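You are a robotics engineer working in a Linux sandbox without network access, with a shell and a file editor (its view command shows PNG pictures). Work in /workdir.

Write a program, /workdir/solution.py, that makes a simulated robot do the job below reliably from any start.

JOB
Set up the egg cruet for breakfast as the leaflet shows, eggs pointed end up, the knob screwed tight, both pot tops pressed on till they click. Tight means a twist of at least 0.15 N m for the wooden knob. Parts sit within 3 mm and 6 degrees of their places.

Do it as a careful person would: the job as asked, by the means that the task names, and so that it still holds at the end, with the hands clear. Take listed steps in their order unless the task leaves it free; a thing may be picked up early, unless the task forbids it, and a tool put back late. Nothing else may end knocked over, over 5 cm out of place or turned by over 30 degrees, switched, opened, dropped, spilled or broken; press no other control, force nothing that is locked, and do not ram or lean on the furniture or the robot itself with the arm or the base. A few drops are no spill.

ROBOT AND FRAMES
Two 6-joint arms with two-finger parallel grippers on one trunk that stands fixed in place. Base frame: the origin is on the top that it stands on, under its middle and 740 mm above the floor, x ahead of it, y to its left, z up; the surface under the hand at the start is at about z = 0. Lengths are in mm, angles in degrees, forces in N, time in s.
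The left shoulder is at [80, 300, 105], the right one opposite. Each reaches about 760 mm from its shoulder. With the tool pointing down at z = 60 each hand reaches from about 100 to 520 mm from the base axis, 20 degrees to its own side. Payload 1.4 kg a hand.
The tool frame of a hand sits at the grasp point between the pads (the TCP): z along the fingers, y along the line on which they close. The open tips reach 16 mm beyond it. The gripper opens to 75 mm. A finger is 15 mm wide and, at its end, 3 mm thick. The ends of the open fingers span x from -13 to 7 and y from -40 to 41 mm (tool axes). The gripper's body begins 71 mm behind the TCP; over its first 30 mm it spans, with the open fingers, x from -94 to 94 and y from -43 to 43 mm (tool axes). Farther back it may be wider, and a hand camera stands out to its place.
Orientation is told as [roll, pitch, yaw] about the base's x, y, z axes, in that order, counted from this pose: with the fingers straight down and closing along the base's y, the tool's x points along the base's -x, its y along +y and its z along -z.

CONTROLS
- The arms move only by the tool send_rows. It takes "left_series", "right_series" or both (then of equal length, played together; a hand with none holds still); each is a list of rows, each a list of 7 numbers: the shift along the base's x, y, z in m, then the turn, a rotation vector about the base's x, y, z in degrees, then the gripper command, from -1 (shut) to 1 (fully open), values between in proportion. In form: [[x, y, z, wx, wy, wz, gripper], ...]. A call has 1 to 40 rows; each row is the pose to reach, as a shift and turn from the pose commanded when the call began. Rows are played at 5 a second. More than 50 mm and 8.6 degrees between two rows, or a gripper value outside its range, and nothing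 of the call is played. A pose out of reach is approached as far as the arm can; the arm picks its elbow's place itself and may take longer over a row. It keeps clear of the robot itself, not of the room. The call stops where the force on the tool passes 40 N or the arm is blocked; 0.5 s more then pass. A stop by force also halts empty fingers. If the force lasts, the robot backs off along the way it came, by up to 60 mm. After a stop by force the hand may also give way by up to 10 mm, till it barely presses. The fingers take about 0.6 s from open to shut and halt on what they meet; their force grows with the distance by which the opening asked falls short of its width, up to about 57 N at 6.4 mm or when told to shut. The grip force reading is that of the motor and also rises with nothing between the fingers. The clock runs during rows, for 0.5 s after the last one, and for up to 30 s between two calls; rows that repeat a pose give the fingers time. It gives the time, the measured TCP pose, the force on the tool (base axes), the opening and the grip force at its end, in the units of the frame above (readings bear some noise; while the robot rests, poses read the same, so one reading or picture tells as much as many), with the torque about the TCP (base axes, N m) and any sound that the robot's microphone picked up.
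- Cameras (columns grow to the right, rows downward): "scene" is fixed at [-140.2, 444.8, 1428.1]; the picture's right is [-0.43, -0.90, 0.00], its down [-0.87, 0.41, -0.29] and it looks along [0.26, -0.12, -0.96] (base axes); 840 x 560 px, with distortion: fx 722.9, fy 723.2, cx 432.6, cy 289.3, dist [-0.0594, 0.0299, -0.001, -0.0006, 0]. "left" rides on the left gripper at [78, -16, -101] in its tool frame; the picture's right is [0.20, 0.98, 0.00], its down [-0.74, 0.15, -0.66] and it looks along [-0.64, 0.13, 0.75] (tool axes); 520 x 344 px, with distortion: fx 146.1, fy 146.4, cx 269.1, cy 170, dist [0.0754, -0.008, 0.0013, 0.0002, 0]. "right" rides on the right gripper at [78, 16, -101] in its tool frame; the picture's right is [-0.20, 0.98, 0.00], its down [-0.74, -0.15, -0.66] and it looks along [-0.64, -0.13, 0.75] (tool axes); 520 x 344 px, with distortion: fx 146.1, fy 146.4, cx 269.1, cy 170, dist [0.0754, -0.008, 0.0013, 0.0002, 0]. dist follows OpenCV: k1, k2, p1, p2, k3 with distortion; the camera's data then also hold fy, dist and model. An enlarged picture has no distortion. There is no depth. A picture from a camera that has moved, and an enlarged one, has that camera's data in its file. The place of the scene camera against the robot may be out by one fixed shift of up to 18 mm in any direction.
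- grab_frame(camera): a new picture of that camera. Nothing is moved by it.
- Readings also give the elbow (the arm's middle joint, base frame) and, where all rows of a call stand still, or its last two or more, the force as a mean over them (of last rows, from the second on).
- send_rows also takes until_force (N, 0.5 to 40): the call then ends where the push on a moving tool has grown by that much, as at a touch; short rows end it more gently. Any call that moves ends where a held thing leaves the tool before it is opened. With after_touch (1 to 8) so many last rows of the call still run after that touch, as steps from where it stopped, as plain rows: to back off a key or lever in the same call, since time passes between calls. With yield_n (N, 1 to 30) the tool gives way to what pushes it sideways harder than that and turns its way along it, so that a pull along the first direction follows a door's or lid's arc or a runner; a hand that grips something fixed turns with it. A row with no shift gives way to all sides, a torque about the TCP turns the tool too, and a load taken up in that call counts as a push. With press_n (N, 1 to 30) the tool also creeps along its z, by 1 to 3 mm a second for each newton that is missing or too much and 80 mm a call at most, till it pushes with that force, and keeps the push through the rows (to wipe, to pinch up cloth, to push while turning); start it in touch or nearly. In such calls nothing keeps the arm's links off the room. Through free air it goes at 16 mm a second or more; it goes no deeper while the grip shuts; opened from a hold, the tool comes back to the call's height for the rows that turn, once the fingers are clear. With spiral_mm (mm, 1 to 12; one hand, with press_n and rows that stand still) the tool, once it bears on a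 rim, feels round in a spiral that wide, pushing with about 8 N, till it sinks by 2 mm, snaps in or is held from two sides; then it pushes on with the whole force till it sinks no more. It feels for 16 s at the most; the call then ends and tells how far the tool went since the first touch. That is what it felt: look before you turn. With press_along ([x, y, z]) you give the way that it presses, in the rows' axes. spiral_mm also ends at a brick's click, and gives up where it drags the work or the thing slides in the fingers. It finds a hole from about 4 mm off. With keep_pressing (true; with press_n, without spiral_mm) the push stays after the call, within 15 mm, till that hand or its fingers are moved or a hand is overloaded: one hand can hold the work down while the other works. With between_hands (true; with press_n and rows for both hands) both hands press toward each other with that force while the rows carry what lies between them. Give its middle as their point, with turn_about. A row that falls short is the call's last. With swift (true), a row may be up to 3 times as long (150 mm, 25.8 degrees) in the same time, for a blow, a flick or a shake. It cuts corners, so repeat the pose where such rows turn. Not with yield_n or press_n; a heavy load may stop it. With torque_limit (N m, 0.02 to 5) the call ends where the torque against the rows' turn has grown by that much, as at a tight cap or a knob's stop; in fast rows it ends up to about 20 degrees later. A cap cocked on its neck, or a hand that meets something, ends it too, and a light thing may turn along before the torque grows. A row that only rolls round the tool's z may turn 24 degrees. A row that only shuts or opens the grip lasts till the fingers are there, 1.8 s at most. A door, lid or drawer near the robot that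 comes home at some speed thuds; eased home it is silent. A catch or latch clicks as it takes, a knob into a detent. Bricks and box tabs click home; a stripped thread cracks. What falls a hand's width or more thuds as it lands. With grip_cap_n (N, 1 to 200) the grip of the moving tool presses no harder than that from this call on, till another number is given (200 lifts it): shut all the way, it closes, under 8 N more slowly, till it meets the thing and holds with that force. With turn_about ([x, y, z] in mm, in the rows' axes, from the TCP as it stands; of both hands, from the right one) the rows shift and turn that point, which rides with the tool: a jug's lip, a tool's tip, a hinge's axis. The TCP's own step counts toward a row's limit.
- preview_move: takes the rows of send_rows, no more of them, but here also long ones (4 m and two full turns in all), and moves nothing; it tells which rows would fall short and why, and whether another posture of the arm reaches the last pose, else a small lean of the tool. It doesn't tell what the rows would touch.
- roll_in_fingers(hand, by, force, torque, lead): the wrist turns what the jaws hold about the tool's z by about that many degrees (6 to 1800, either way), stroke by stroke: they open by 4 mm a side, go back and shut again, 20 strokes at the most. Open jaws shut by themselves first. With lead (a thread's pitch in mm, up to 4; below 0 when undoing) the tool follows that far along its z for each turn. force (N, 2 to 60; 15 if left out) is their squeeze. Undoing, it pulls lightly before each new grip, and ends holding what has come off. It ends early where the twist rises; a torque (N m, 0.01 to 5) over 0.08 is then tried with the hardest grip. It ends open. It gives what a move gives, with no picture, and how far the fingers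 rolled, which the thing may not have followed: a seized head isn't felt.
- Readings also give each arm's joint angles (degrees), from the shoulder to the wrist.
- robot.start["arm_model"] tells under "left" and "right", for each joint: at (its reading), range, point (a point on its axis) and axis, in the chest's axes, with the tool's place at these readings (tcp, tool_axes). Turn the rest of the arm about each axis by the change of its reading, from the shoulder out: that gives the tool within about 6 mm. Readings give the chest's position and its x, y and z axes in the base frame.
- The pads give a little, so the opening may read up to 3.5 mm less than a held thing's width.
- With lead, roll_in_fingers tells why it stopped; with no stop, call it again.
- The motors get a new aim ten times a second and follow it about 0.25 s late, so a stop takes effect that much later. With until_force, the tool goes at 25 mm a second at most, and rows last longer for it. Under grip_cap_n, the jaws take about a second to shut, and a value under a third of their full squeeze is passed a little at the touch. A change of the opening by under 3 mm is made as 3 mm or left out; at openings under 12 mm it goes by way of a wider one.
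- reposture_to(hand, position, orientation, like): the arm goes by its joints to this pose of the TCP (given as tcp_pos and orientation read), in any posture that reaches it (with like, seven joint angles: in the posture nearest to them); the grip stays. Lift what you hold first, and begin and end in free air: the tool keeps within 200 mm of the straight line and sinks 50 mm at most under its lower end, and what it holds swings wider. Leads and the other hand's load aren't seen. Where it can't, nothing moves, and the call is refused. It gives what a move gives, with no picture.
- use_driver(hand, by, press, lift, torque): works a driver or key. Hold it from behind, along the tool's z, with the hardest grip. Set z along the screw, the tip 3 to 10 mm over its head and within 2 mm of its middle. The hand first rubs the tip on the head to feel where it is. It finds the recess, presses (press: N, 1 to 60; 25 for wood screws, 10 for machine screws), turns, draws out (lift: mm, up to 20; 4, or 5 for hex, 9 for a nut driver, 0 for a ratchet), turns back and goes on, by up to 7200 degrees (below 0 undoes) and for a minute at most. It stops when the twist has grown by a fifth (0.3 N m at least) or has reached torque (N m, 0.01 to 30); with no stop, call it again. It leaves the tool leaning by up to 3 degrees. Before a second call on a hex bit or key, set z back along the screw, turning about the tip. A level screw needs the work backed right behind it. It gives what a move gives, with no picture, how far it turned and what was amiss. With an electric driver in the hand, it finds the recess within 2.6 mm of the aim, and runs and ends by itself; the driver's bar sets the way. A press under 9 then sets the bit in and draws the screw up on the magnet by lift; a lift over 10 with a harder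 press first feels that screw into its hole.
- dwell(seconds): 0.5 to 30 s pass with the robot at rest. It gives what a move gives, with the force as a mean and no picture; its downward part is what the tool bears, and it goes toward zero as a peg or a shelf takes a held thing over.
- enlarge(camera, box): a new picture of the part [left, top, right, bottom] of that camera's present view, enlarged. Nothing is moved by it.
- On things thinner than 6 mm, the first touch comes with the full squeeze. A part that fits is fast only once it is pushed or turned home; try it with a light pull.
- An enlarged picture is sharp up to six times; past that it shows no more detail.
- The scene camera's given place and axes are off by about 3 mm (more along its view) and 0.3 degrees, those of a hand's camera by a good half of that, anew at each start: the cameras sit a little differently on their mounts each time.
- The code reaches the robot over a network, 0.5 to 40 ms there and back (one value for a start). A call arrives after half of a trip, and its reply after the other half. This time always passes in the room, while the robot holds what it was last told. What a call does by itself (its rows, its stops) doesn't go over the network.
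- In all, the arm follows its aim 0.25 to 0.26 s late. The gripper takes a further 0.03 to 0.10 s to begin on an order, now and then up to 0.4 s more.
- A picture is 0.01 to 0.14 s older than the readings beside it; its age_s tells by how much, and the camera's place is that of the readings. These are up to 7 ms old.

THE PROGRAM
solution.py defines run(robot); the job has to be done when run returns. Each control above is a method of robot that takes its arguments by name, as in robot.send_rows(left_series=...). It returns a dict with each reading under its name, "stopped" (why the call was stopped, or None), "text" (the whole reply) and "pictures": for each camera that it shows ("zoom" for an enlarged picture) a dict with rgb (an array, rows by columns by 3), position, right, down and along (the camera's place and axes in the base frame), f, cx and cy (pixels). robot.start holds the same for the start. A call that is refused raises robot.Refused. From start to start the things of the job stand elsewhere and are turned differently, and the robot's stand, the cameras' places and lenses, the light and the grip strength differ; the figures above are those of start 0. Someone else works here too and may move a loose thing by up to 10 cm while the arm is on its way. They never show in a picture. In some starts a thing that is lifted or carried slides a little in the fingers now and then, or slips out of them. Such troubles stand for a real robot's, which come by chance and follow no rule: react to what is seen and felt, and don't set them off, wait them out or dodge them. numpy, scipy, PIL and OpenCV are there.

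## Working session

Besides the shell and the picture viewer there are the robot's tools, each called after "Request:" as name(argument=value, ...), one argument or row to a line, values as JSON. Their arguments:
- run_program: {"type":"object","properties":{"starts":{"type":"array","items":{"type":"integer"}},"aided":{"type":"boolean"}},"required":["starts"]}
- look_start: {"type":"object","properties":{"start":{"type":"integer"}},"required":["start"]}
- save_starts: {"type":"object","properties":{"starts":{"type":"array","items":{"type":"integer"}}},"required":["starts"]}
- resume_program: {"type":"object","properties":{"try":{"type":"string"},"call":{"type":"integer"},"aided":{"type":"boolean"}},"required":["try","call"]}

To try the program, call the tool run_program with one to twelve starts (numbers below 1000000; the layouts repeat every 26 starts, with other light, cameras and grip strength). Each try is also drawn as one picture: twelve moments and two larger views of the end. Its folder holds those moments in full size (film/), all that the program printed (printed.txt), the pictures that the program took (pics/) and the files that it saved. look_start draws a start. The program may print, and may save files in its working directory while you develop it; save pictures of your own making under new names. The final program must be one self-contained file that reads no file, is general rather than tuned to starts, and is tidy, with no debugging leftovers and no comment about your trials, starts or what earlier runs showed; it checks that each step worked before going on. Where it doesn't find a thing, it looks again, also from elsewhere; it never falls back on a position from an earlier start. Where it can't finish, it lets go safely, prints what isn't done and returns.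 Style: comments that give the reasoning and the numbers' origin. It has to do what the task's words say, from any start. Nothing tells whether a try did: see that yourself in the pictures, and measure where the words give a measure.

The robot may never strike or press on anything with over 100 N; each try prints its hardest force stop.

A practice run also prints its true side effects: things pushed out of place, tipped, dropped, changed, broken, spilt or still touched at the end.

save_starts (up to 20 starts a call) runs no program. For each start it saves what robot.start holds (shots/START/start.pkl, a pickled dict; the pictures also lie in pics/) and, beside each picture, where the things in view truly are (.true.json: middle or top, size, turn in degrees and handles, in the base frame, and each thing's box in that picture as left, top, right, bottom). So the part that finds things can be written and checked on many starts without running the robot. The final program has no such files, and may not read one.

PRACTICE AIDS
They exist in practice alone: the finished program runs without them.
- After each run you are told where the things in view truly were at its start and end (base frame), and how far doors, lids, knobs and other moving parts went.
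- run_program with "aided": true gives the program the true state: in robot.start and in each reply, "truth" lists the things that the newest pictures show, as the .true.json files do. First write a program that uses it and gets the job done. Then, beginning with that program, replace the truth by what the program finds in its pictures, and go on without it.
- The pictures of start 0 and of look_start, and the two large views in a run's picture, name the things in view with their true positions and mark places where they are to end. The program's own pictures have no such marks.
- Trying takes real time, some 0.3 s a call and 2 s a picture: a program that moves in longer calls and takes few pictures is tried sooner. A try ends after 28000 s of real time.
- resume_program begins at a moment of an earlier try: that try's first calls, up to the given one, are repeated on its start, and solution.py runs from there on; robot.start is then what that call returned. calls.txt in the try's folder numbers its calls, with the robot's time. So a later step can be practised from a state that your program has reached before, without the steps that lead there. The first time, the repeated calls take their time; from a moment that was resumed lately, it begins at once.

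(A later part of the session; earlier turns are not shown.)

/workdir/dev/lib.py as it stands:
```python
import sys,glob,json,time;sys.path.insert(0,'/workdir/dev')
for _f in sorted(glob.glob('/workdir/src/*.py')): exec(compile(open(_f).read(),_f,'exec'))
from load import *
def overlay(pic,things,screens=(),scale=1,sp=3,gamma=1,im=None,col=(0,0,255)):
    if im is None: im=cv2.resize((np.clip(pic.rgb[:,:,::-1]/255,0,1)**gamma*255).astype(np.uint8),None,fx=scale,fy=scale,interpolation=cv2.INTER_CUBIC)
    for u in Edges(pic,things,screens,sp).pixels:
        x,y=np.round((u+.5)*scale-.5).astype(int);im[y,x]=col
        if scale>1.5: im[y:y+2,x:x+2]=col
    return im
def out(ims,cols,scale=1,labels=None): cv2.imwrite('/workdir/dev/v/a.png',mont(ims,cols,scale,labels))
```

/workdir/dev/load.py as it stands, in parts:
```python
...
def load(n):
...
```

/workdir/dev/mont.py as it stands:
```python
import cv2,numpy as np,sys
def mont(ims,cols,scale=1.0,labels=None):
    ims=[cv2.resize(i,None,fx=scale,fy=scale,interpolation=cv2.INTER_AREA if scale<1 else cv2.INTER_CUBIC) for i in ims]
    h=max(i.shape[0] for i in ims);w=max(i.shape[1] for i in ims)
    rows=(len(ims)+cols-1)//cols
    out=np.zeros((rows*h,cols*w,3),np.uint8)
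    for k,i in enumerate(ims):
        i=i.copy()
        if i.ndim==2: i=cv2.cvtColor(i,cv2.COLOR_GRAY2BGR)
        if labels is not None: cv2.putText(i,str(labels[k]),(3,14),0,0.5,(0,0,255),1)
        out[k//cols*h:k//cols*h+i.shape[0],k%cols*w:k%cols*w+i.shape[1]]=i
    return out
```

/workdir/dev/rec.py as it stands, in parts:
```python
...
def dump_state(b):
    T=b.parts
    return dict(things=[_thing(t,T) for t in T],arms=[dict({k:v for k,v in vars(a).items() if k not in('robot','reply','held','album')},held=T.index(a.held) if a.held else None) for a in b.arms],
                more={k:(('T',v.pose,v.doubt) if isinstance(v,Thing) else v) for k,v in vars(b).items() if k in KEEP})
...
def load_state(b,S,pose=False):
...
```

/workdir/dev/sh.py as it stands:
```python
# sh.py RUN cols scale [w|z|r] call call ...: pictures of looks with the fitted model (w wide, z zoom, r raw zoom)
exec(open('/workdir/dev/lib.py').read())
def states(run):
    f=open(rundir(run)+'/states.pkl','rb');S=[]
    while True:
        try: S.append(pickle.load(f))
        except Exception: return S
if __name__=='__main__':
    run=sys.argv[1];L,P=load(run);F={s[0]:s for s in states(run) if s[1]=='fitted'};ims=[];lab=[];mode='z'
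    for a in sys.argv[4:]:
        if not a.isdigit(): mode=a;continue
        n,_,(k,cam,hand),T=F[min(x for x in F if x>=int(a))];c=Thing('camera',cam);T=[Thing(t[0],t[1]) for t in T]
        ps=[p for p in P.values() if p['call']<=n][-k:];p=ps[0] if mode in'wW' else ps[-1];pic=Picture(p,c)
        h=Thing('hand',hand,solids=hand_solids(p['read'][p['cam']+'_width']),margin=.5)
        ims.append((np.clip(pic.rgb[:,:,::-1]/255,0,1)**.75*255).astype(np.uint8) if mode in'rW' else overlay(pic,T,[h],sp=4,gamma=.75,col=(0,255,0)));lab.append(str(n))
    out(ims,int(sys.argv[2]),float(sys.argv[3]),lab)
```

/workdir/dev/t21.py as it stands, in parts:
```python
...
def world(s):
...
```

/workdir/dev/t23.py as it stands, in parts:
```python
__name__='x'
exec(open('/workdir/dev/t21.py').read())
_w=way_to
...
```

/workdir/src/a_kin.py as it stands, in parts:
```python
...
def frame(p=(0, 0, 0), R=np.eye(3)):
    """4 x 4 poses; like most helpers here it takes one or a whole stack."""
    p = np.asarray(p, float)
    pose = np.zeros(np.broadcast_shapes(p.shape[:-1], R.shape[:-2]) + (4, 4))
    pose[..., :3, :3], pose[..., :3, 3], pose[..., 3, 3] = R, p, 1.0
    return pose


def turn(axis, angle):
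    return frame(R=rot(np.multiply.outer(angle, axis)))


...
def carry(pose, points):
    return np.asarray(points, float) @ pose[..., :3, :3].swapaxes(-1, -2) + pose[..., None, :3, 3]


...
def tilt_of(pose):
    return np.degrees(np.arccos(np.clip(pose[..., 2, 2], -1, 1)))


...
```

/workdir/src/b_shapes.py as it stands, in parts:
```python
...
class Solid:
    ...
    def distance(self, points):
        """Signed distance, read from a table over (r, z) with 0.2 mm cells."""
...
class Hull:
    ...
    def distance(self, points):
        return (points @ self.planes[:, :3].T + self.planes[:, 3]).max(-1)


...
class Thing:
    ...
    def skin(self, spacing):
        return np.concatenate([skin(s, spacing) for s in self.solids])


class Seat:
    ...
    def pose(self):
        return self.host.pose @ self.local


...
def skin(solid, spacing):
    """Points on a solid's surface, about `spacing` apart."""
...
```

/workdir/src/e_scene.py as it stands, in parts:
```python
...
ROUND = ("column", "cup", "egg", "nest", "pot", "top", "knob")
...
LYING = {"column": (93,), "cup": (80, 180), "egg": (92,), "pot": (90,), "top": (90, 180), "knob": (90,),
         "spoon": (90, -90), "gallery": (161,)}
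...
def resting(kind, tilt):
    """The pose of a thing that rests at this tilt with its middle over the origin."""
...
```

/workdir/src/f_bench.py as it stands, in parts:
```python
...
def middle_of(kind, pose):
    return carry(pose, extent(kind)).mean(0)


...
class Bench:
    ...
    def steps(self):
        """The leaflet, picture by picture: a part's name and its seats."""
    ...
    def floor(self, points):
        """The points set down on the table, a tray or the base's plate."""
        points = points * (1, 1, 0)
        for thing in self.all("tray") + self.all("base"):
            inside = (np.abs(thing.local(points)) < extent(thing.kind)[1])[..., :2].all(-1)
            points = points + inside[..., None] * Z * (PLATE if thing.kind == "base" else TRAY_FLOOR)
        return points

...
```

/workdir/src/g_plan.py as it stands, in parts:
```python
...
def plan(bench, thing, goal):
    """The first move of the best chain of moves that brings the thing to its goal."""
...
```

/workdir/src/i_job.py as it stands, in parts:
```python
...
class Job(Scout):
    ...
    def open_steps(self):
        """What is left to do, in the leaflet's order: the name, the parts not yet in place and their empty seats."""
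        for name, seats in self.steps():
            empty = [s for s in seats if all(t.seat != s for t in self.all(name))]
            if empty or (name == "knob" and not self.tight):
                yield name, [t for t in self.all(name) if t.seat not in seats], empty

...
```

```bash
cd /workdir && grep -E "MOVE|PLACED|TROUBLE|LOST|!!|MISSED|BARRED|SLID|cand|shut|lifted" runs/037_start233/say.txt | cut -c1-220 | tail -50; echo; grep -E "TIGHTEN|stroke|TROUBLE|LOST|knob|!!" runs/037_start231/say.txt | grep -v look | cut -c1-200 | tail -70
```

```text
7 cand base 1.03>1.03@340,160/0 0.64>0.64@341,-677/0
7 cand tray 1.39>1.39@276,-120/0 1.24>1.24@273,447/0 0.97>0.97@255,-141/0 0.82>0.82@297,467/0
7 cand leaflet 1.20>1.20@460,167/30
7 cand block 1.06>1.06@382,-120/0
15 cand cup 1.25>1.26@267,373/0
17 cand egg 1.46>1.46@270,458/0 1.42>1.45@365,455/0 1.39>1.41@273,543/0 1.38>1.40@368,540/0
18 cand gallery 1.13>1.17@270,-45/0
19 cand column 1.12>1.20@362,369/0
20 cand pot 1.36>1.26@285,-138/0 1.16>1.16@285,-204/0
22 cand top 1.04>1.35@190,-150/0 0.95>0.95@180,-204/0 0.58>0.33@399,1/0
23 cand knob 1.11>1.29@42,-130/91 0.67>0.38@31,-110/0
31 cand cup 1.16>1.06@152,538/0
68 cand cup 1.18>1.15@175,462/0 1.19>1.09@172,377/0
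70 MOVE column left 0.57 [362. 369.   4.] to [336. 168.  14.] lean 25 yaw 15 
80   shut 21.7 21.6 [-0.21 -0.54 -0.51 -0.03  0.07  0.14] [ 0.2 -0.2  0.5]
83   lifted 20.1 tilt 0.61 [ 0.5  0.2 -0.8]
87   held 0.20 0.70 SLID [-1.26  1.51  3.08 -2.4  -1.49 -0.01] 20.1
88   !! left stopped in row 9 (left hand): the held thing left the tool; the commanded pose is now the measured one thud 0.0 [-0.5  0.   0.1]
88 TROUBLE the column has slipped out 
88 LOST column [335.58 167.02 140.04] 0.7 293.0
94 cand column 0.69>0.81@337,125/94
94 MOVE column left inf [337. 125.  31.] to [336. 168.  14.] lean -45 yaw 0 
94 LOST column [337.14 124.91  30.53] 0.7 293.0
94 TROUBLE no hand can bring the column to its place 
106 cand column 0.77>0.55@336,125/94
120 cand column 0.64>0.48@337,125/93
130 cand column 0.83>0.72@337,125/94
152 cand column 0.89>0.85@339,122/93
152 MOVE column left inf [339. 122.  30.] to [336. 168.  14.] lean -45 yaw 0 
152 LOST column [339.38 122.04  29.96] 0.7 293.0
152 TROUBLE no hand can bring the column to its place 
163 cand column 0.73>0.39@337,125/93
177 cand column 0.83>0.58@338,125/94
186 cand column 0.84>0.58@337,125/94
207 cand column 0.89>0.67@338,124/94
227 cand column 0.75>0.43@336,126/94
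239 cand column 0.76>0.39@337,125/93
263 cand column 0.72>0.51@337,127/94
326 cand column 0.72>0.43@337,126/94
345 cand column 0.91>0.70@338,124/94
345 MOVE column left inf [338. 124.  30.] to [336. 168.  14.] lean -45 yaw 0 
345 LOST column [338.32 123.51  30.33] 0.7 293.0
345 TROUBLE no hand can bring the column to its place 

662 TIGHTEN left 10 80.0
679   stroke 119.83 0.64 0.0 159.1 False [0.02 0.11 0.05] -87.0
692   stroke 119.39 0.64 159.1 159.37 False [ 0.   -0.06  0.  ] -86.96
705   stroke 118.95 0.65 318.48 158.9 False [-0.02  0.22  0.03] -86.95
718   stroke 118.57 0.63 477.38 159.28 False [0.   0.11 0.06] -86.94
728   stroke 118.06 0.64 636.66 158.94 False [-0.14  0.05  0.05] -86.96
741   stroke 117.67 0.64 795.6 159.28 False [-0.06 -0.06  0.08] -86.96
754   stroke 117.18 0.64 954.88 159.38 False [0.01 0.17 0.1 ] -86.94
767   stroke 116.72 0.64 1114.26 159.26 False [-0.01 -0.2   0.05] -86.97
780   stroke 116.31 0.65 1273.52 159.21 False [-0.09 -0.23  0.06] -86.96
793   stroke 115.9 0.65 1432.73 158.99 False [-0.02  0.11  0.09] -86.97
803   stroke 115.5 0.64 1591.72 159.27 False [0.11 0.19 0.1 ] -86.98
816   stroke 115.07 0.65 1750.99 159.46 False [-0.08 -0.12  0.08] -86.97
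829   stroke 114.5 0.64 1910.45 158.93 False [0.02 0.35 0.21] -86.98
839   !! left stopped in row 6 (left hand): the torque grew by the amount asked; the commanded pose is now the measured one None 24.2 [0.3 1.3 0. ]
839   stroke 114.18 0.59 2069.38 40.26 True [-0.03  0.01 -0.13] -86.95
852   !! left stopped in row 3 (left hand): the torque grew by the amount asked; the commanded pose is now the measured one None 24.2 [-0.3 -0.5  0.1]
852   stroke 114.21 0.64 2109.64 10.02 True [ 0.22  0.18 -0.19] -86.96
859   !! left stopped in row 3 (left hand): the torque grew by the amount asked; the commanded pose is now the measured one None 24.2 [ 1.2  0.  -0.5]
859   stroke 114.2 0.64 2119.65 11.96 True [ 0.09  0.05 -0.29] -86.97
866   !! left stopped in row 3 (left hand): the torque grew by the amount asked; the commanded pose is now the measured one None 24.2 [ 0.8 -0.3  0.1]
866   stroke 114.14 0.63 2131.61 12.51 True [ 0.12  0.04 -0.13] -86.96
876   !! left stopped in row 3 (left hand): the torque grew by the amount asked; the commanded pose is now the measured one None 24.2 [ 0.3  0.1 -0.5]
876   stroke 114.21 0.63 2144.11 13.11 True [ 0.24  0.13 -0.09] -86.97
883   !! left stopped in row 3 (left hand): the torque grew by the amount asked; the commanded pose is now the measured one None 24.2 [1.2 0.1 0.1]
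883   stroke 114.24 0.63 2157.22 13.42 True [ 0.21  0.14 -0.13] -87.0
890   !! left stopped in row 3 (left hand): the torque grew by the amount asked; the commanded pose is now the measured one None 24.2 [ 1.4  0.4 -0.5]
890   stroke 114.21 0.62 2170.65 12.61 True [ 0.1   0.06 -0.11] -86.98
897   !! left stopped in row 3 (left hand): the torque grew by the amount asked; the commanded pose is now the measured one None 24.2 [-1.6  1.1  0.1]
897   stroke 114.12 0.57 2183.26 13.22 True [-0.14 -0.04 -0.08] -87.07
907   !! left stopped in row 3 (left hand): the torque grew by the amount asked; the commanded pose is now the measured one None 24.2 [-0.5  0.1 -0.2]
907   stroke 114.2 0.62 2196.48 13.07 True [ 0.18  0.13 -0.21] -86.99
920   !! left stopped in row 3 (left hand): the torque grew by the amount asked; the commanded pose is now the measured one None 24.2 [0.  1.6 0.6]
920   stroke 114.22 0.63 2209.55 11.53 True [-0.13 -0.02 -0.31] -86.97
927   !! left stopped in row 3 (left hand): the torque grew by the amount asked; the commanded pose is now the measured one None 24.2 [-0.2  0.5  0.8]
927   stroke 114.18 0.63 2221.08 13.35 True [ 0.11  0.04 -0.21] -87.01
934   !! left stopped in row 3 (left hand): the torque grew by the amount asked; the commanded pose is now the measured one None 24.2 [ 0.5 -0.4  0.5]
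934   stroke 114.15 0.66 2234.43 12.83 True [ 0.16  0.08 -0.19] -87.01
941   !! left stopped in row 3 (left hand): the torque grew by the amount asked; the commanded pose is now the measured one None 24.2 [-0.1  1.2  0.1]
941   stroke 114.14 0.61 2247.26 13.15 True [-0.09 -0.07 -0.11] -87.01
948   !! left stopped in row 3 (left hand): the torque grew by the amount asked; the commanded pose is now the measured one None 24.2 [0.9 0.7 0.7]
948   stroke 114.13 0.62 2260.41 13.85 True [-0.02  0.03 -0.09] -86.99
955   !! left stopped in row 3 (left hand): the torque grew by the amount asked; the commanded pose is now the measured one None 24.2 [-0.9 -0.4 -0.8]
955   stroke 114.16 0.62 2274.26 12.92 True [ 0.02  0.03 -0.15] -87.03
962   !! left stopped in row 3 (left hand): the torque grew by the amount asked; the commanded pose is now the measured one None 24.2 [ 0.3 -0.5 -0.2]
962   stroke 114.13 0.64 2287.17 13.85 True [ 0.03  0.1  -0.14] -87.01
972   !! left stopped in row 3 (left hand): the torque grew by the amount asked; the commanded pose is now the measured one None 24.2 [ 0.4  0.5 -0.4]
972   stroke 114.21 0.64 2301.02 14.04 True [ 0.05  0.04 -0.15] -86.98
979   !! left stopped in row 3 (left hand): the torque grew by the amount asked; the commanded pose is now the measured one None 24.2 [ 0.5  0.2 -1.4]
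979   stroke 114.1 0.62 2315.06 13.36 True [ 0.12  0.04 -0.19] -87.04
986   !! left stopped in row 3 (left hand): the torque grew by the amount asked; the commanded pose is now the measured one None 24.2 [ 0.9 -0.2  0.3]
986   stroke 114.14 0.64 2328.42 14.16 True [ 0.18  0.01 -0.12] -87.0
993   !! left stopped in row 3 (left hand): the torque grew by the amount asked; the commanded pose is now the measured one None 24.2 [-0.7  1.5  0.4]
993   stroke 114.24 0.63 2342.58 13.95 True [-0.02 -0.02 -0.18] -87.0
1000   !! left stopped in row 3 (left hand): the torque grew by the amount asked; the commanded pose is now the measured one None 24.2 [ 1.4 -1.3  0.4]
1000   stroke 114.26 0.64 2356.53 13.49 True [ 0.06  0.06 -0.28] -87.02
1007   !! left stopped in row 3 (left hand): the torque grew by the amount asked; the commanded pose is now the measured one None 24.2 [ 5.4 -2.3  2.6]
1007   stroke 114.2 0.62 2370.02 14.52 True [-0.04  0.11 -0.23] -87.02
1014   !! left stopped in row 3 (left hand): the torque grew by the amount asked; the commanded pose is now the measured one None 24.2 [ 0.  -0.3  0. ]
1014   stroke 114.14 0.63 2384.54 13.76 True [ 0.08  0.02 -0.24] -87.04
1021   !! left stopped in row 3 (left hand): the torque grew by the amount asked; the commanded pose is now the measured one None 24.2 [ 3.3 -1.8  1.1]
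1021   stroke 114.22 0.65 2398.3 14.36 True [ 0.13  0.07 -0.14] -87.02
1026 LOST knob [290.19 171.26 114.19] 0.65 167.0
1026 TROUBLE the knob does not go down its thread 
1034 cand knob 1.06>0.96@291,173/0
1034 TIGHTEN left 10 80.0
1051   !! left stopped in row 3 (left hand): the torque grew by the amount asked; the commanded pose is now the measured one None 24.2 [-0.3 -0.8 -0.1]
1051   stroke 113.46 0.69 0.0 14.03 True [-0.02  0.02 -0.24] -86.86
1058   !! left stopped in row 6 (left hand): the torque grew by the amount asked; the commanded pose is now the measured one None 24.2 [0.5 0.  0.6]
1058   stroke 113.43 0.69 14.03 13.62 True [-0.02  0.07 -0.1 ] -86.89
```

View /workdir/runs/037_start233/film.png

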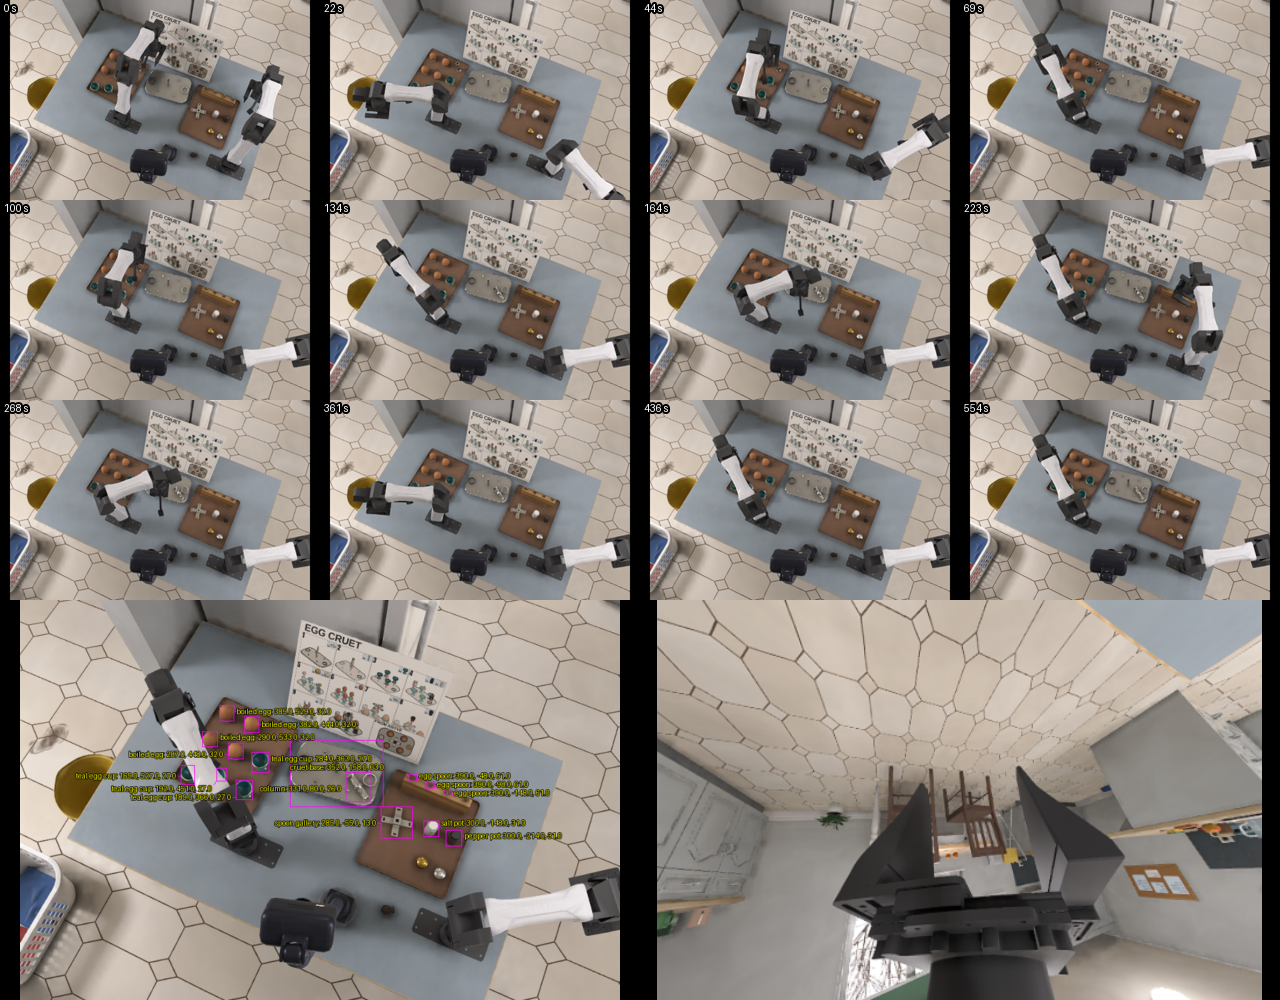

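```bash
cd /workdir && export OMP_NUM_THREADS=1 && rm -f dev/v/a.png && python dev/sh.py 37_233 2 1 z 94 152 207 345 ; cat dev/replay.py; cat dev/t21.py | head -40; sed -n '/^83 /,/^94 /p' runs/037_start233/say.txt | cut -c1-200
```

```text
__name__,_n='x',__name__
exec(open('/workdir/dev/sh.py').read());__name__=_n
_src=open('/workdir/dev/rec.py').read().replace("open('say.txt','w')","sys.stdout");exec(_src)
class Fake:
    Refused=RuntimeError
    def __init__(s,L,n): s.L,s.n,s.start=L,n,(L[0][3] if len(L[0][3]['pictures'])==3 else dict(L[4][3],pictures={c:L[k+1][3]['pictures'][c] for k,c in enumerate(('scene','left','right'))}))
    def state(s,*a): pass
    def fitted(s,p,t,sc): s.last=(p,t,sc)
    def nxt(s,**kw):
        s.n+=1;return s.L[s.n][3]
    grab_frame=enlarge=nxt
_C={}
def at(run,n,what='look'):
    if run not in _C: _C[run]=load(run)[0],states(run)
    L,S=_C[run];s=[x for x in S if x[1]==what and x[0]<n][-1];job=Job(Fake(L,s[0]));load_state(job,s[3],True);return job,s[2]
def relook(run,n,pert=None):
    job,(h,details)=at(run,n);arm=job.arms[h=='right']
    if pert is not None: arm.rest=moved(arm.tool,np.array(pert,float))@inv(arm.tool)@arm.rest
    job.look(arm,*details);return job,arm
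# offline planning of the whole job on worlds made from the truth
exec(open('/workdir/dev/replay.py').read())
def say(*a): pass
def world(s):
    st=pickle.load(open(f'/workdir/shots/{s}/start.pkl','rb'));f=Fake.__new__(Fake);f.start=st;job=Job(f)
    T=[t for c in('scene','left','right') for t in json.load(open(f'/workdir/shots/{s}/pics/000_{c}.true.json'))['things']]
    def add(kind,x,y,yaw=0.,tilt=0):
        w=[t for t in job.parts if t.kind==kind and not t.known]
        if w and all(norm(t.p[:2]-(x,y))>10 for t in job.all(kind)): job.adopt(w[0],Thing(kind,frame((x,y,0))@turn(Z,float(yaw))@resting(kind,tilt)))
    def get(n): return [t for t in T if n in t['name']]
    b=get('base')[0];c=get('column')[0];g=get('gallery')[0];gx,gy,_=g['centre']
    add('base',*b['centre'][:2],b['yaw']);job.ring_shades=[-1. if abs(wrap(yaw_of(job.one('base').pose)-b['yaw']))<5 else 1.]
    add('tray',c['centre'][0]-95,c['centre'][1]+86,c['yaw']+90);add('tray',gx,gy-67.5);add('block',gx+105,gy-68);add('leaflet',515,b['centre'][1],0,30)
    for k,n in(('cup','cup'),('egg','boiled'),('gallery','gallery'),('column','column'),('pot','pepper'),('pot','salt')):
        for t in get(n): add(k,*t['centre'][:2],t['yaw'])
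    add('top',gx-90,gy-159);add('top',gx-90,gy-93);add('knob',gx-100,gy-8,s*77%360,90*(s%3>0))
    for k in('cup','egg'):
        for d in ((-190,90),(-190,170),(-95,85),(-95,170)): add(k,*(np.array(c['centre'][:2])+d))
    for a in job.arms: a.q=posture(0.)
    return job
def dry(job):
    o=[]
    def travel(arm,q):
        try: n=len(way_to(job,arm,q))
        except Trouble as e: o.append('NOWAY!%s%s%s%s'%(arm.hand,arm.tool[:3,3].round(),arm.tool_at(q)[:3,3].round(),own_room(np.array([arm.q,q])).round()))
        arm.q=q
    job.travel=travel;job.vetted=lambda m:m
    def pick(m):
        a,t=m.arm,m.thing;job.park(job.other(a));a.jaws=opening_for(t.kind,m.grip,8.);travel(a,a.joints(shift(Z,rise_for(t.kind))@t.pose@m.grip))
        a.held,a.in_hand,a.width=t,inv(m.grip),width_at(t.kind,m.grip);se=job.perch(t);a.q=a.joints(drawn_out(a,se,best_slant(a,t.kind,se,t.pose@m.grip)[0],se.depth+HOVER)@t.pose@m.grip);t.seat=None
    def place(m):
        a,t=m.arm,m.thing;g=m.seat.pose@m.grip_there@a.in_hand;travel(a,a.joints(drawn_out(a,m.seat,best_slant(a,t.kind,m.seat,m.seat.pose@m.grip_there)[0],m.seat.depth+HOVER)@g@inv(a.in_hand)))
        t.pose=g;t.seat=m.seat if m.seat.depth else None;a.held=None;a.width+=13;a.jaws=a.width;a.q=a.joints(shift(Z,rise_for(t.kind))@g@inv(a.in_hand))
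        o.append('%s%s%.0f%s'%(t.name[:3],a.hand[0].upper(),m.cost,('ef'[int(abs(m.grip[0,1])>.7)] if t.kind=='spoon' else '')+('' if m.seat is m.goal else '>')))
    job.pick,job.place=pick,place;job.tight=True
    try:
        while True:
            x=next(job.open_steps(),None)
            if not x: break
            job.bring(*x[1:])
83 look left 0.74  cam [-0.05 -0.31 -0.29 -0.08  0.03 -0.08]
83   held 0.45 0.67  [-0.26 -0.57 -0.02  0.22 -0.35  0.  ] 20.1
83   lifted 20.1 tilt 0.61 [ 0.5  0.2 -0.8]
83 travel left 2 [-22. -16.  82.  81. -18. -43.]
87 look left 0.66  cam [ 0.08  1.71 -1.05  0.33 -0.07 -0.14]
87   held 0.20 0.70 SLID [-1.26  1.51  3.08 -2.4  -1.49 -0.01] 20.1
87 travel left 2 [-22.   2.  89.  71. -19. -44.]
88   !! left stopped in row 9 (left hand): the held thing left the tool; the commanded pose is now the measured one thud 0.0 [-0.5  0.   0.1]
88 TROUBLE the column has slipped out 
88 LOST column [335.58 167.02 140.04] 0.7 293.0
90 look left 0.63  cam [-0.02 -1.19 -0.17  0.15  0.01 -0.04]
94 cand column 0.69>0.81@337,125/94Traceback (most recent call last):
  File "/workdir/dev/sh.py", line 12, in <module>
    n,_,(k,cam,hand),T=F[min(x for x in F if x>=int(a))];c=Thing('camera',cam);T=[Thing(t[0],t[1]) for t in T]
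                         ~~~^^^^^^^^^^^^^^^^^^^^^^^^^^^
ValueError: min() iterable argument is empty
```

View /workdir/dev/v/a.png

```text
The path /workdir/dev/v/a.png does not exist. Please provide a valid path.
```

```bash
cd /workdir && ls runs/037_start233/pics | grep -E "^(09[0-4]|15[0-2]|207|345).*png"; cat > dev/pic.py <<'EOF'
# pic.py DIR cols scale n n n : raw pictures side by side
import sys,glob,cv2,numpy as np
d,cols,sc=sys.argv[1],int(sys.argv[2]),float(sys.argv[3]);I=[]
for n in sys.argv[4:]:
    f=glob.glob(f'/workdir/runs/{d}/pics/{int(n):03d}_*.png')+glob.glob(f'/workdir/runs/{d}/pics/{int(n):03d}_*.jpg')
    if f:
        im=cv2.resize(cv2.imread(f[0]),(int(520*sc),int(344*sc)));cv2.putText(im,n,(4,16),0,.5,(0,255,255));I.append(im)
while len(I)%cols: I.append(I[0]*0)
cv2.imwrite('/workdir/dev/v/a.png',np.vstack([np.hstack(I[k:k+cols]) for k in range(0,len(I),cols)]))
EOF
ls runs/037_start233/pics | head -20; cat dev/load.py; cat dev/sh.py
```

```text
090_zoom.png
093_left.png
094_zoom.png
150_zoom.png
151_zoom.png
207_zoom.png
345_zoom.png
000_left.json
000_left.png
000_right.json
000_right.png
000_scene.json
000_scene.png
009_scene.json
009_scene.png
010_zoom.json
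010_zoom.png
012_zoom.json
012_zoom.png
013_zoom.json
013_zoom.png
014_zoom.json
014_zoom.png
015_zoom.json
015_zoom.png
016_zoom.json
016_zoom.png
import pickle,glob,cv2,numpy as np,sys,re,os
sys.path.insert(0,'/workdir/dev')
from mont import mont
np.set_printoptions(precision=2,suppress=True,linewidth=200)
def rundir(n):
    a=str(n).split('_'); return sorted(glob.glob(f'/workdir/runs/{int(a[0]):03d}_'+('start'+a[1] if len(a)>1 else '*')))[0]
class LP(dict):
    def __missing__(s,k):
        if k=='rgb': return cv2.imread(s['file'])[:,:,::-1].copy()
        raise KeyError(k)
def load(n):
    d=rundir(n);f=open(d+'/log.pkl','rb');L=[]
    while True:
        try: L.append(pickle.load(f))
        except Exception: break
    off=0 if os.path.exists(d+'/pics/000_scene.png') else min(n for n in range(1,9000) if os.path.exists(f'{d}/pics/{n+1:03d}_scene.png') and os.path.exists(f'{d}/pics/{n+2:03d}_left.png'))
    num=lambda x:int(os.path.basename(x).split('_')[0])
    fs=iter(sorted([x for x in glob.glob(d+'/pics/*.png') if num(x)>off],key=num))
    pics={};last=L[0][3]
    for n_,name,kw,r,tag in L:
        if 'left_tcp_pos' in r: last=r
        for c,p in list(r['pictures'].items()):
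            p=LP(p);r['pictures'][c]=p;p['file']=f'{d}/pics/{off:03d}_{c}.png' if name=='start' else next(fs,'')
            p['cam']=kw.get('camera',c);p['read']=last;p['tag']=tag;p['call']=n_;p['reply']=r;pics[c if name=='start' else n_]=p
    return L,pics
# sh.py RUN cols scale [w|z|r] call call ...: pictures of looks with the fitted model (w wide, z zoom, r raw zoom)
exec(open('/workdir/dev/lib.py').read())
def states(run):
    f=open(rundir(run)+'/states.pkl','rb');S=[]
    while True:
        try: S.append(pickle.load(f))
        except Exception: return S
if __name__=='__main__':
    run=sys.argv[1];L,P=load(run);F={s[0]:s for s in states(run) if s[1]=='fitted'};ims=[];lab=[];mode='z'
    for a in sys.argv[4:]:
        if not a.isdigit(): mode=a;continue
        n,_,(k,cam,hand),T=F[min(x for x in F if x>=int(a))];c=Thing('camera',cam);T=[Thing(t[0],t[1]) for t in T]
        ps=[p for p in P.values() if p['call']<=n][-k:];p=ps[0] if mode in'wW' else ps[-1];pic=Picture(p,c)
        h=Thing('hand',hand,solids=hand_solids(p['read'][p['cam']+'_width']),margin=.5)
        ims.append((np.clip(pic.rgb[:,:,::-1]/255,0,1)**.75*255).astype(np.uint8) if mode in'rW' else overlay(pic,T,[h],sp=4,gamma=.75,col=(0,255,0)));lab.append(str(n))
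    out(ims,int(sys.argv[2]),float(sys.argv[3]),lab)
```

```bash
cd /workdir && python dev/pic.py 037_start233 2 1.1 94 151 207 345
```

```text
(no output)
```

View /workdir/dev/v/a.png

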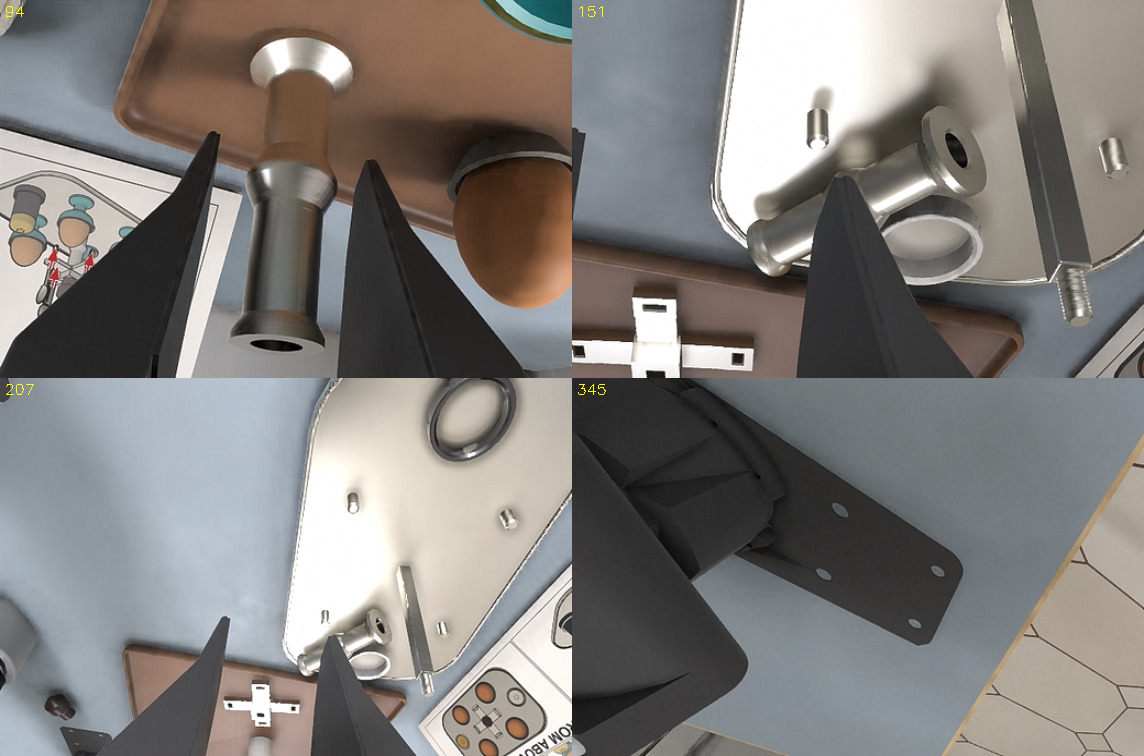

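```bash
cd /workdir && export OMP_NUM_THREADS=1 && tail -8 dev/t21.py; ls shots | tr '\n' ' '; cat > dev/t50.py <<'EOF'
# random drop poses along the carry; saves them, to be judged by t51
src=open('/workdir/dev/t21.py').read();exec(src[:src.index('def dry')])
rng=np.random.default_rng(1);cases=[]
def clash(job,t,pose):
    pts=carry(pose,t.skin(4.))
    return any(o.distance(pts).min()<(-1.2 if o.kind in('tray','base') else 0.) for o in job.things+[job.stand] if o is not t and norm((o.p-pose[:3,3])[:2])<400 or o is job.stand)
for s in map(int,sys.argv[1:]):
    try: job=world(s)
    except Exception as e: print(s,e);continue
    job.tight=True
    while True:
        x=next(job.open_steps(),None)
        if not x or not x[1]: break
        t,goal=x[1][0],x[2][rng.integers(len(x[2]))];src_p=t.p.copy();t.seat=None
        for k in range(200):
            p=src_p+rng.uniform(0,1)*(goal.pose[:3,3]-src_p) if rng.random()<.6 else (src_p if rng.random()<.4 else goal.pose[:3,3])
            p=p+rng.normal(size=3)*(25+k/4)
            tilt=rng.choice(LYING[t.kind]) if rng.random()<(1 if t.kind in('egg','spoon') else .3 if t.kind=='gallery' else .75) else 0
            R=turn(Z,rng.uniform(0,360))@resting(t.kind,int(tilt));pose=frame(job.floor(p))@R
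            if clash(job,t,pose): continue
            if 30<abs(tilt)<150 and t.kind in ROUND:
                d=pose[:3,1]*rng.choice([-1,1])
                for _ in range(rng.integers(0,30)):
                    q=frame(job.floor(p+2*d))@R
                    if clash(job,t,q): break
                    p=p+2*d;pose=q
            t.pose=pose;cases.append((s,dump_state(job),job.parts.index(t),x[0],dict(job.steps())[x[0]].index(goal)));break
        t.pose=goal.pose;t.seat=goal
pickle.dump(cases,open('/workdir/dev/drops.pkl','wb'));print(len(cases))
EOF
cat > dev/t51.py <<'EOF'
src=open('/workdir/dev/t21.py').read();exec(src[:src.index('def dry')])
import time
C=pickle.load(open('/workdir/dev/drops.pkl','rb'));J={}
def case(i):
    s,S,k,name,g=C[i]
    if s not in J: J.clear();J[s]=world(s)
    job=J[s];load_state(job,S,True);return job,job.parts[k],dict(job.steps())[name][g]
if __name__=='__main__':
  for i in eval(sys.argv[1]):
    if i>=len(C): break
    job,t,goal=case(i);t0=time.time();m=plan(job,t,goal);mid=middle_of(t.kind,t.pose)
    print(i,C[i][0],t.kind,round(tilt_of(t.pose)),'floor',int(job.floor(mid)[2]),mid.round(),'cost %.1f'%m.cost,'%.1fs'%(time.time()-t0),flush=True)
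EOF
time python dev/t50.py $(seq 0 25)
```

```text
            x=next(job.open_steps(),None)
            if not x: break
            job.bring(*x[1:])
    except Trouble as e: o.append('FAIL '+str(e))
    return o
if __name__=='__main__':
  for s in map(int,sys.argv[1:]):
    t0=time.time();o=dry(world(s));print(s,'%.0fs'%(time.time()-t0),*o,flush=True)
0 1 10 1001 1002 1003 1004 1005 1006 1007 1008 1009 1010 1011 1012 1013 1014 1015 1016 1017 1018 1019 1020 1021 1022 1023 1024 1025 1026 1027 1028 1029 1030 1031 1032 1033 1034 1035 1036 1037 1038 1039 1040 1041 1042 1043 1044 1045 1046 1047 1048 1049 1050 1051 1052 1053 1054 1055 1056 1057 1058 1059 11 12 13 14 15 16 17 18 19 2 20 21 22 23 24 25 3 4 5 58 6 7 8 9 494
real	0m7.278s
user	0m6.728s
sys	0m0.201s
```

```bash
cd /workdir && export OMP_NUM_THREADS=1 && (timeout 560 python dev/t51.py "range(0,247)" > /tmp/d0.txt 2>&1 & timeout 560 python dev/t51.py "range(247,494)" > /tmp/d1.txt 2>&1; wait); cat /tmp/d0.txt /tmp/d1.txt > dev/drops0.txt; wc -l dev/drops0.txt; awk '{k=$3" "$4" fl"$6; n[k]++; if ($0~/cost inf/) f[k]++} END {for (k in n) print k, f[k]+0"/"n[k]}' dev/drops0.txt | sort; tail -3 /tmp/d0.txt
```

```text
494 dev/drops0.txt
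column 0 fl0 0/1
column 0 fl14 0/3
column 0 fl4 0/1
column 93 fl0 1/2
column 93 fl14 3/16
column 93 fl4 0/3
cup 0 fl0 0/7
cup 0 fl14 0/14
cup 0 fl4 0/7
cup 180 fl0 8/8
cup 180 fl14 17/17
cup 180 fl4 12/12
cup 80 fl0 1/4
cup 80 fl14 4/21
cup 80 fl4 2/14
egg 92 fl0 3/15
egg 92 fl14 14/21
egg 92 fl4 5/68
gallery 0 fl0 0/2
gallery 0 fl14 4/4
gallery 0 fl4 0/10
gallery 161 fl0 1/1
gallery 161 fl14 1/1
gallery 161 fl4 8/8
knob 0 fl0 0/1
knob 0 fl14 1/1
knob 0 fl4 0/2
knob 90 fl0 5/5
knob 90 fl14 7/8
knob 90 fl4 0/9
pot 0 fl0 0/3
pot 0 fl14 0/3
pot 0 fl4 0/7
pot 90 fl0 0/4
pot 90 fl14 3/11
pot 90 fl4 2/24
spoon 90 fl0 27/33
spoon 90 fl14 39/44
spoon 90 fl4 13/27
top 0 fl0 0/1
top 0 fl14 2/3
top 0 fl4 0/9
top 180 fl0 0/1
top 180 fl14 2/4
top 180 fl4 0/12
top 90 fl0 1/3
top 90 fl14 6/10
top 90 fl4 1/9
244 12 spoon 90 floor 0 [421.  86.   3.] cost inf 0.8s
245 12 spoon 90 floor 0 [421.  92.   2.] cost inf 0.7s
246 12 spoon 90 floor 14 [333. 237.  16.] cost inf 0.7s
```

```bash
cd /workdir && for f in runs/*/say.txt; do if grep -q "left the tool\|has slipped out" $f && ! grep -q DROPS $f; then echo "== $f moves: $(grep -c MOVE $f)"; awk '/MOVE/{m++} /TROUBLE.*slipped out/{print "  move",m,$0; k=1} /LOST/&&k==1{print "  "$0;k=2} /cand/&&k==2{print "  "$0;k=0}' $f | cut -c1-150; fi; done; echo; for f in runs/*/say.txt; do if ! grep -q DROPS $f; then echo -n "$(grep -c MOVE $f)/$(grep -c SLID $f) "; fi; done; echo; for f in $(grep -l DROPS runs/*/say.txt); do echo == $f; awk '/ DROP /{print "  "$0; k=1} /cand/&&k==1{print "     "$0;k=0}' $f | cut -c1-120; done
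```

```text
== runs/022_start8/say.txt moves: 21
== runs/023_start11/say.txt moves: 13
== runs/025_start33/say.txt moves: 35
== runs/025_start53/say.txt moves: 25
  move 12 492 TROUBLE the egg has slipped out
  492 LOST egg [425.43 390.62 108.03] 0.7 148.0
  499 cand egg 1.40>1.37@389,449/0 0.94>0.78@404,470/83 0.69>0.38@370,445/93
== runs/037_start232/say.txt moves: 24
  move 7 269 TROUBLE the pepper has slipped out 
  269 LOST pepper [ 368.84 -208.45   62.68] 0.6 207.0
  277 cand pot 1.02>1.14@360,-250/0
== runs/037_start233/say.txt moves: 4
  move 1 88 TROUBLE the column has slipped out 
  88 LOST column [335.58 167.02 140.04] 0.7 293.0
  94 cand column 0.69>0.81@337,125/94
== runs/037_start238/say.txt moves: 24
  move 10 422 TROUBLE the gold has slipped out 
  422 LOST gold [ 247.36 -493.11   48.63] 0.87 85.0
  431 cand top 1.30>1.34@247,-501/2 1.20>1.22@246,-501/180 0.78>0.55@250,-508/89 0.61>0.54@300,-427/89 0.57>0.42@314,-404/83

1/0 8/0 0/0 0/0 0/0 0/0 8/0 0/0 2/0 0/0 0/0 0/0 25/0 23/0 26/0 21/0 13/3 17/0 23/1 0/0 0/0 0/0 0/0 0/0 0/0 0/0 0/0 0/0 0/0 21/6 23/4 20/2 24/1 32/3 35/1 20/0 22/0 22/0 25/3 25/0 21/0 26/5 22/1 0/0 22/2 21/2 20/0 21/0 22/5 0/0 0/0 0/0 0/0 0/0 0/0 23/0 1/0 20/3 20/2 21/0 21/0 22/0 21/0 21/4 22/0 0/0 0/0 0/0 0/0 21/0 22/4 20/0 24/8 4/1 21/6 23/1 20/0 21/1 24/3 
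== runs/031_start104/say.txt
  278 DROP salt [ 361.42 -103.48  109.13]
     286 cand pot 1.19>1.22@362,-106/0 0.74>0.36@354,-95/99
  803 DROP spoon [461.25  56.74 118.93]
     816 cand spoon 0.65>0.82@496,59/88
== runs/031_start105/say.txt
  112 DROP cup [318.43 338.04  65.4 ]
     121 cand cup 0.91>0.78@315,352/80
  591 DROP gallery [330.77  -2.94  47.07]
     601 cand gallery 1.04>1.19@328,-3/0 0.70>0.71@327,1/160
== runs/031_start106/say.txt
  112 DROP cup [324.05 280.38  47.49]
     122 cand cup 1.11>1.26@338,285/1 0.55>0.39@385,297/77
  584 DROP gallery [338.71 -99.29  41.15]
     594 cand gallery 0.91>1.22@336,-98/5 0.70>0.65@335,-95/153
== runs/031_start107/say.txt
  65 DROP column [409.64  91.01  67.32]
     74 cand column 0.69>0.81@414,106/94
  668 DROP gallery [ 363.11 -240.11  120.75]
     677 cand gallery 0.68>1.19@363,-246/7 0.61>0.92@363,-247/173
  719 DROP knob [ 281.26 -241.25  100.42]
     728 cand knob 0.91>1.18@281,-346/76 0.58>0.55@281,-326/8
  965 DROP spoon [ 398.94 -474.09  168.51]
     982 cand spoon 1.21>1.10@380,-472/89 1.04>0.86@380,-473/96 0.55>0.37@313,-749/91 0.55>0.36@288,88/91 0.56>0.26@242,
== runs/031_start108/say.txt
  120 DROP cup [333.55  16.2   50.02]
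     130 cand cup 1.09>1.14@331,20/1
  352 DROP silver [ 311.85 -526.26   60.52]
     363 cand top 0.91>1.12@326,-538/1 0.85>0.80@325,-537/172 0.58>0.52@334,-439/103 0.60>0.41@333,-545/100
  611 DROP gallery [ 325.23 -325.38  127.25]
     620 cand gallery 0.65>1.23@330,-320/8 0.63>0.53@328,-319/158
  889 DROP spoon [ 454.75 -410.12  153.05]
     895 cand spoon 0.56>0.43@577,-375/89
== runs/031_start109/say.txt
  994 DROP spoon [ 382.7  -276.32  153.27]
     1011 cand spoon 1.15>1.23@375,-281/93 1.04>0.59@374,-281/88 0.63>0.55@516,-78/90 0.56>0.46@509,274/91 0.60>0.35@212
== runs/031_start110/say.txt
  72 DROP column [402.78 207.94  68.76]
     81 cand column 0.74>0.80@408,189/94
  149 DROP cup [318.22 217.88  76.87]
     155 cand base 0.87>0.87@271,83/0 0.71>0.71@272,83/0
  890 DROP spoon [ 437.38 -309.74  122.13]
     908 cand spoon 1.15>1.08@390,-305/90 0.97>0.88@390,-305/92 0.66>0.43@289,735/94
== runs/031_start126/say.txt
  578 DROP knob [ 288.74 -245.74   61.37]
     588 cand knob 1.08>1.16@289,-246/88
```

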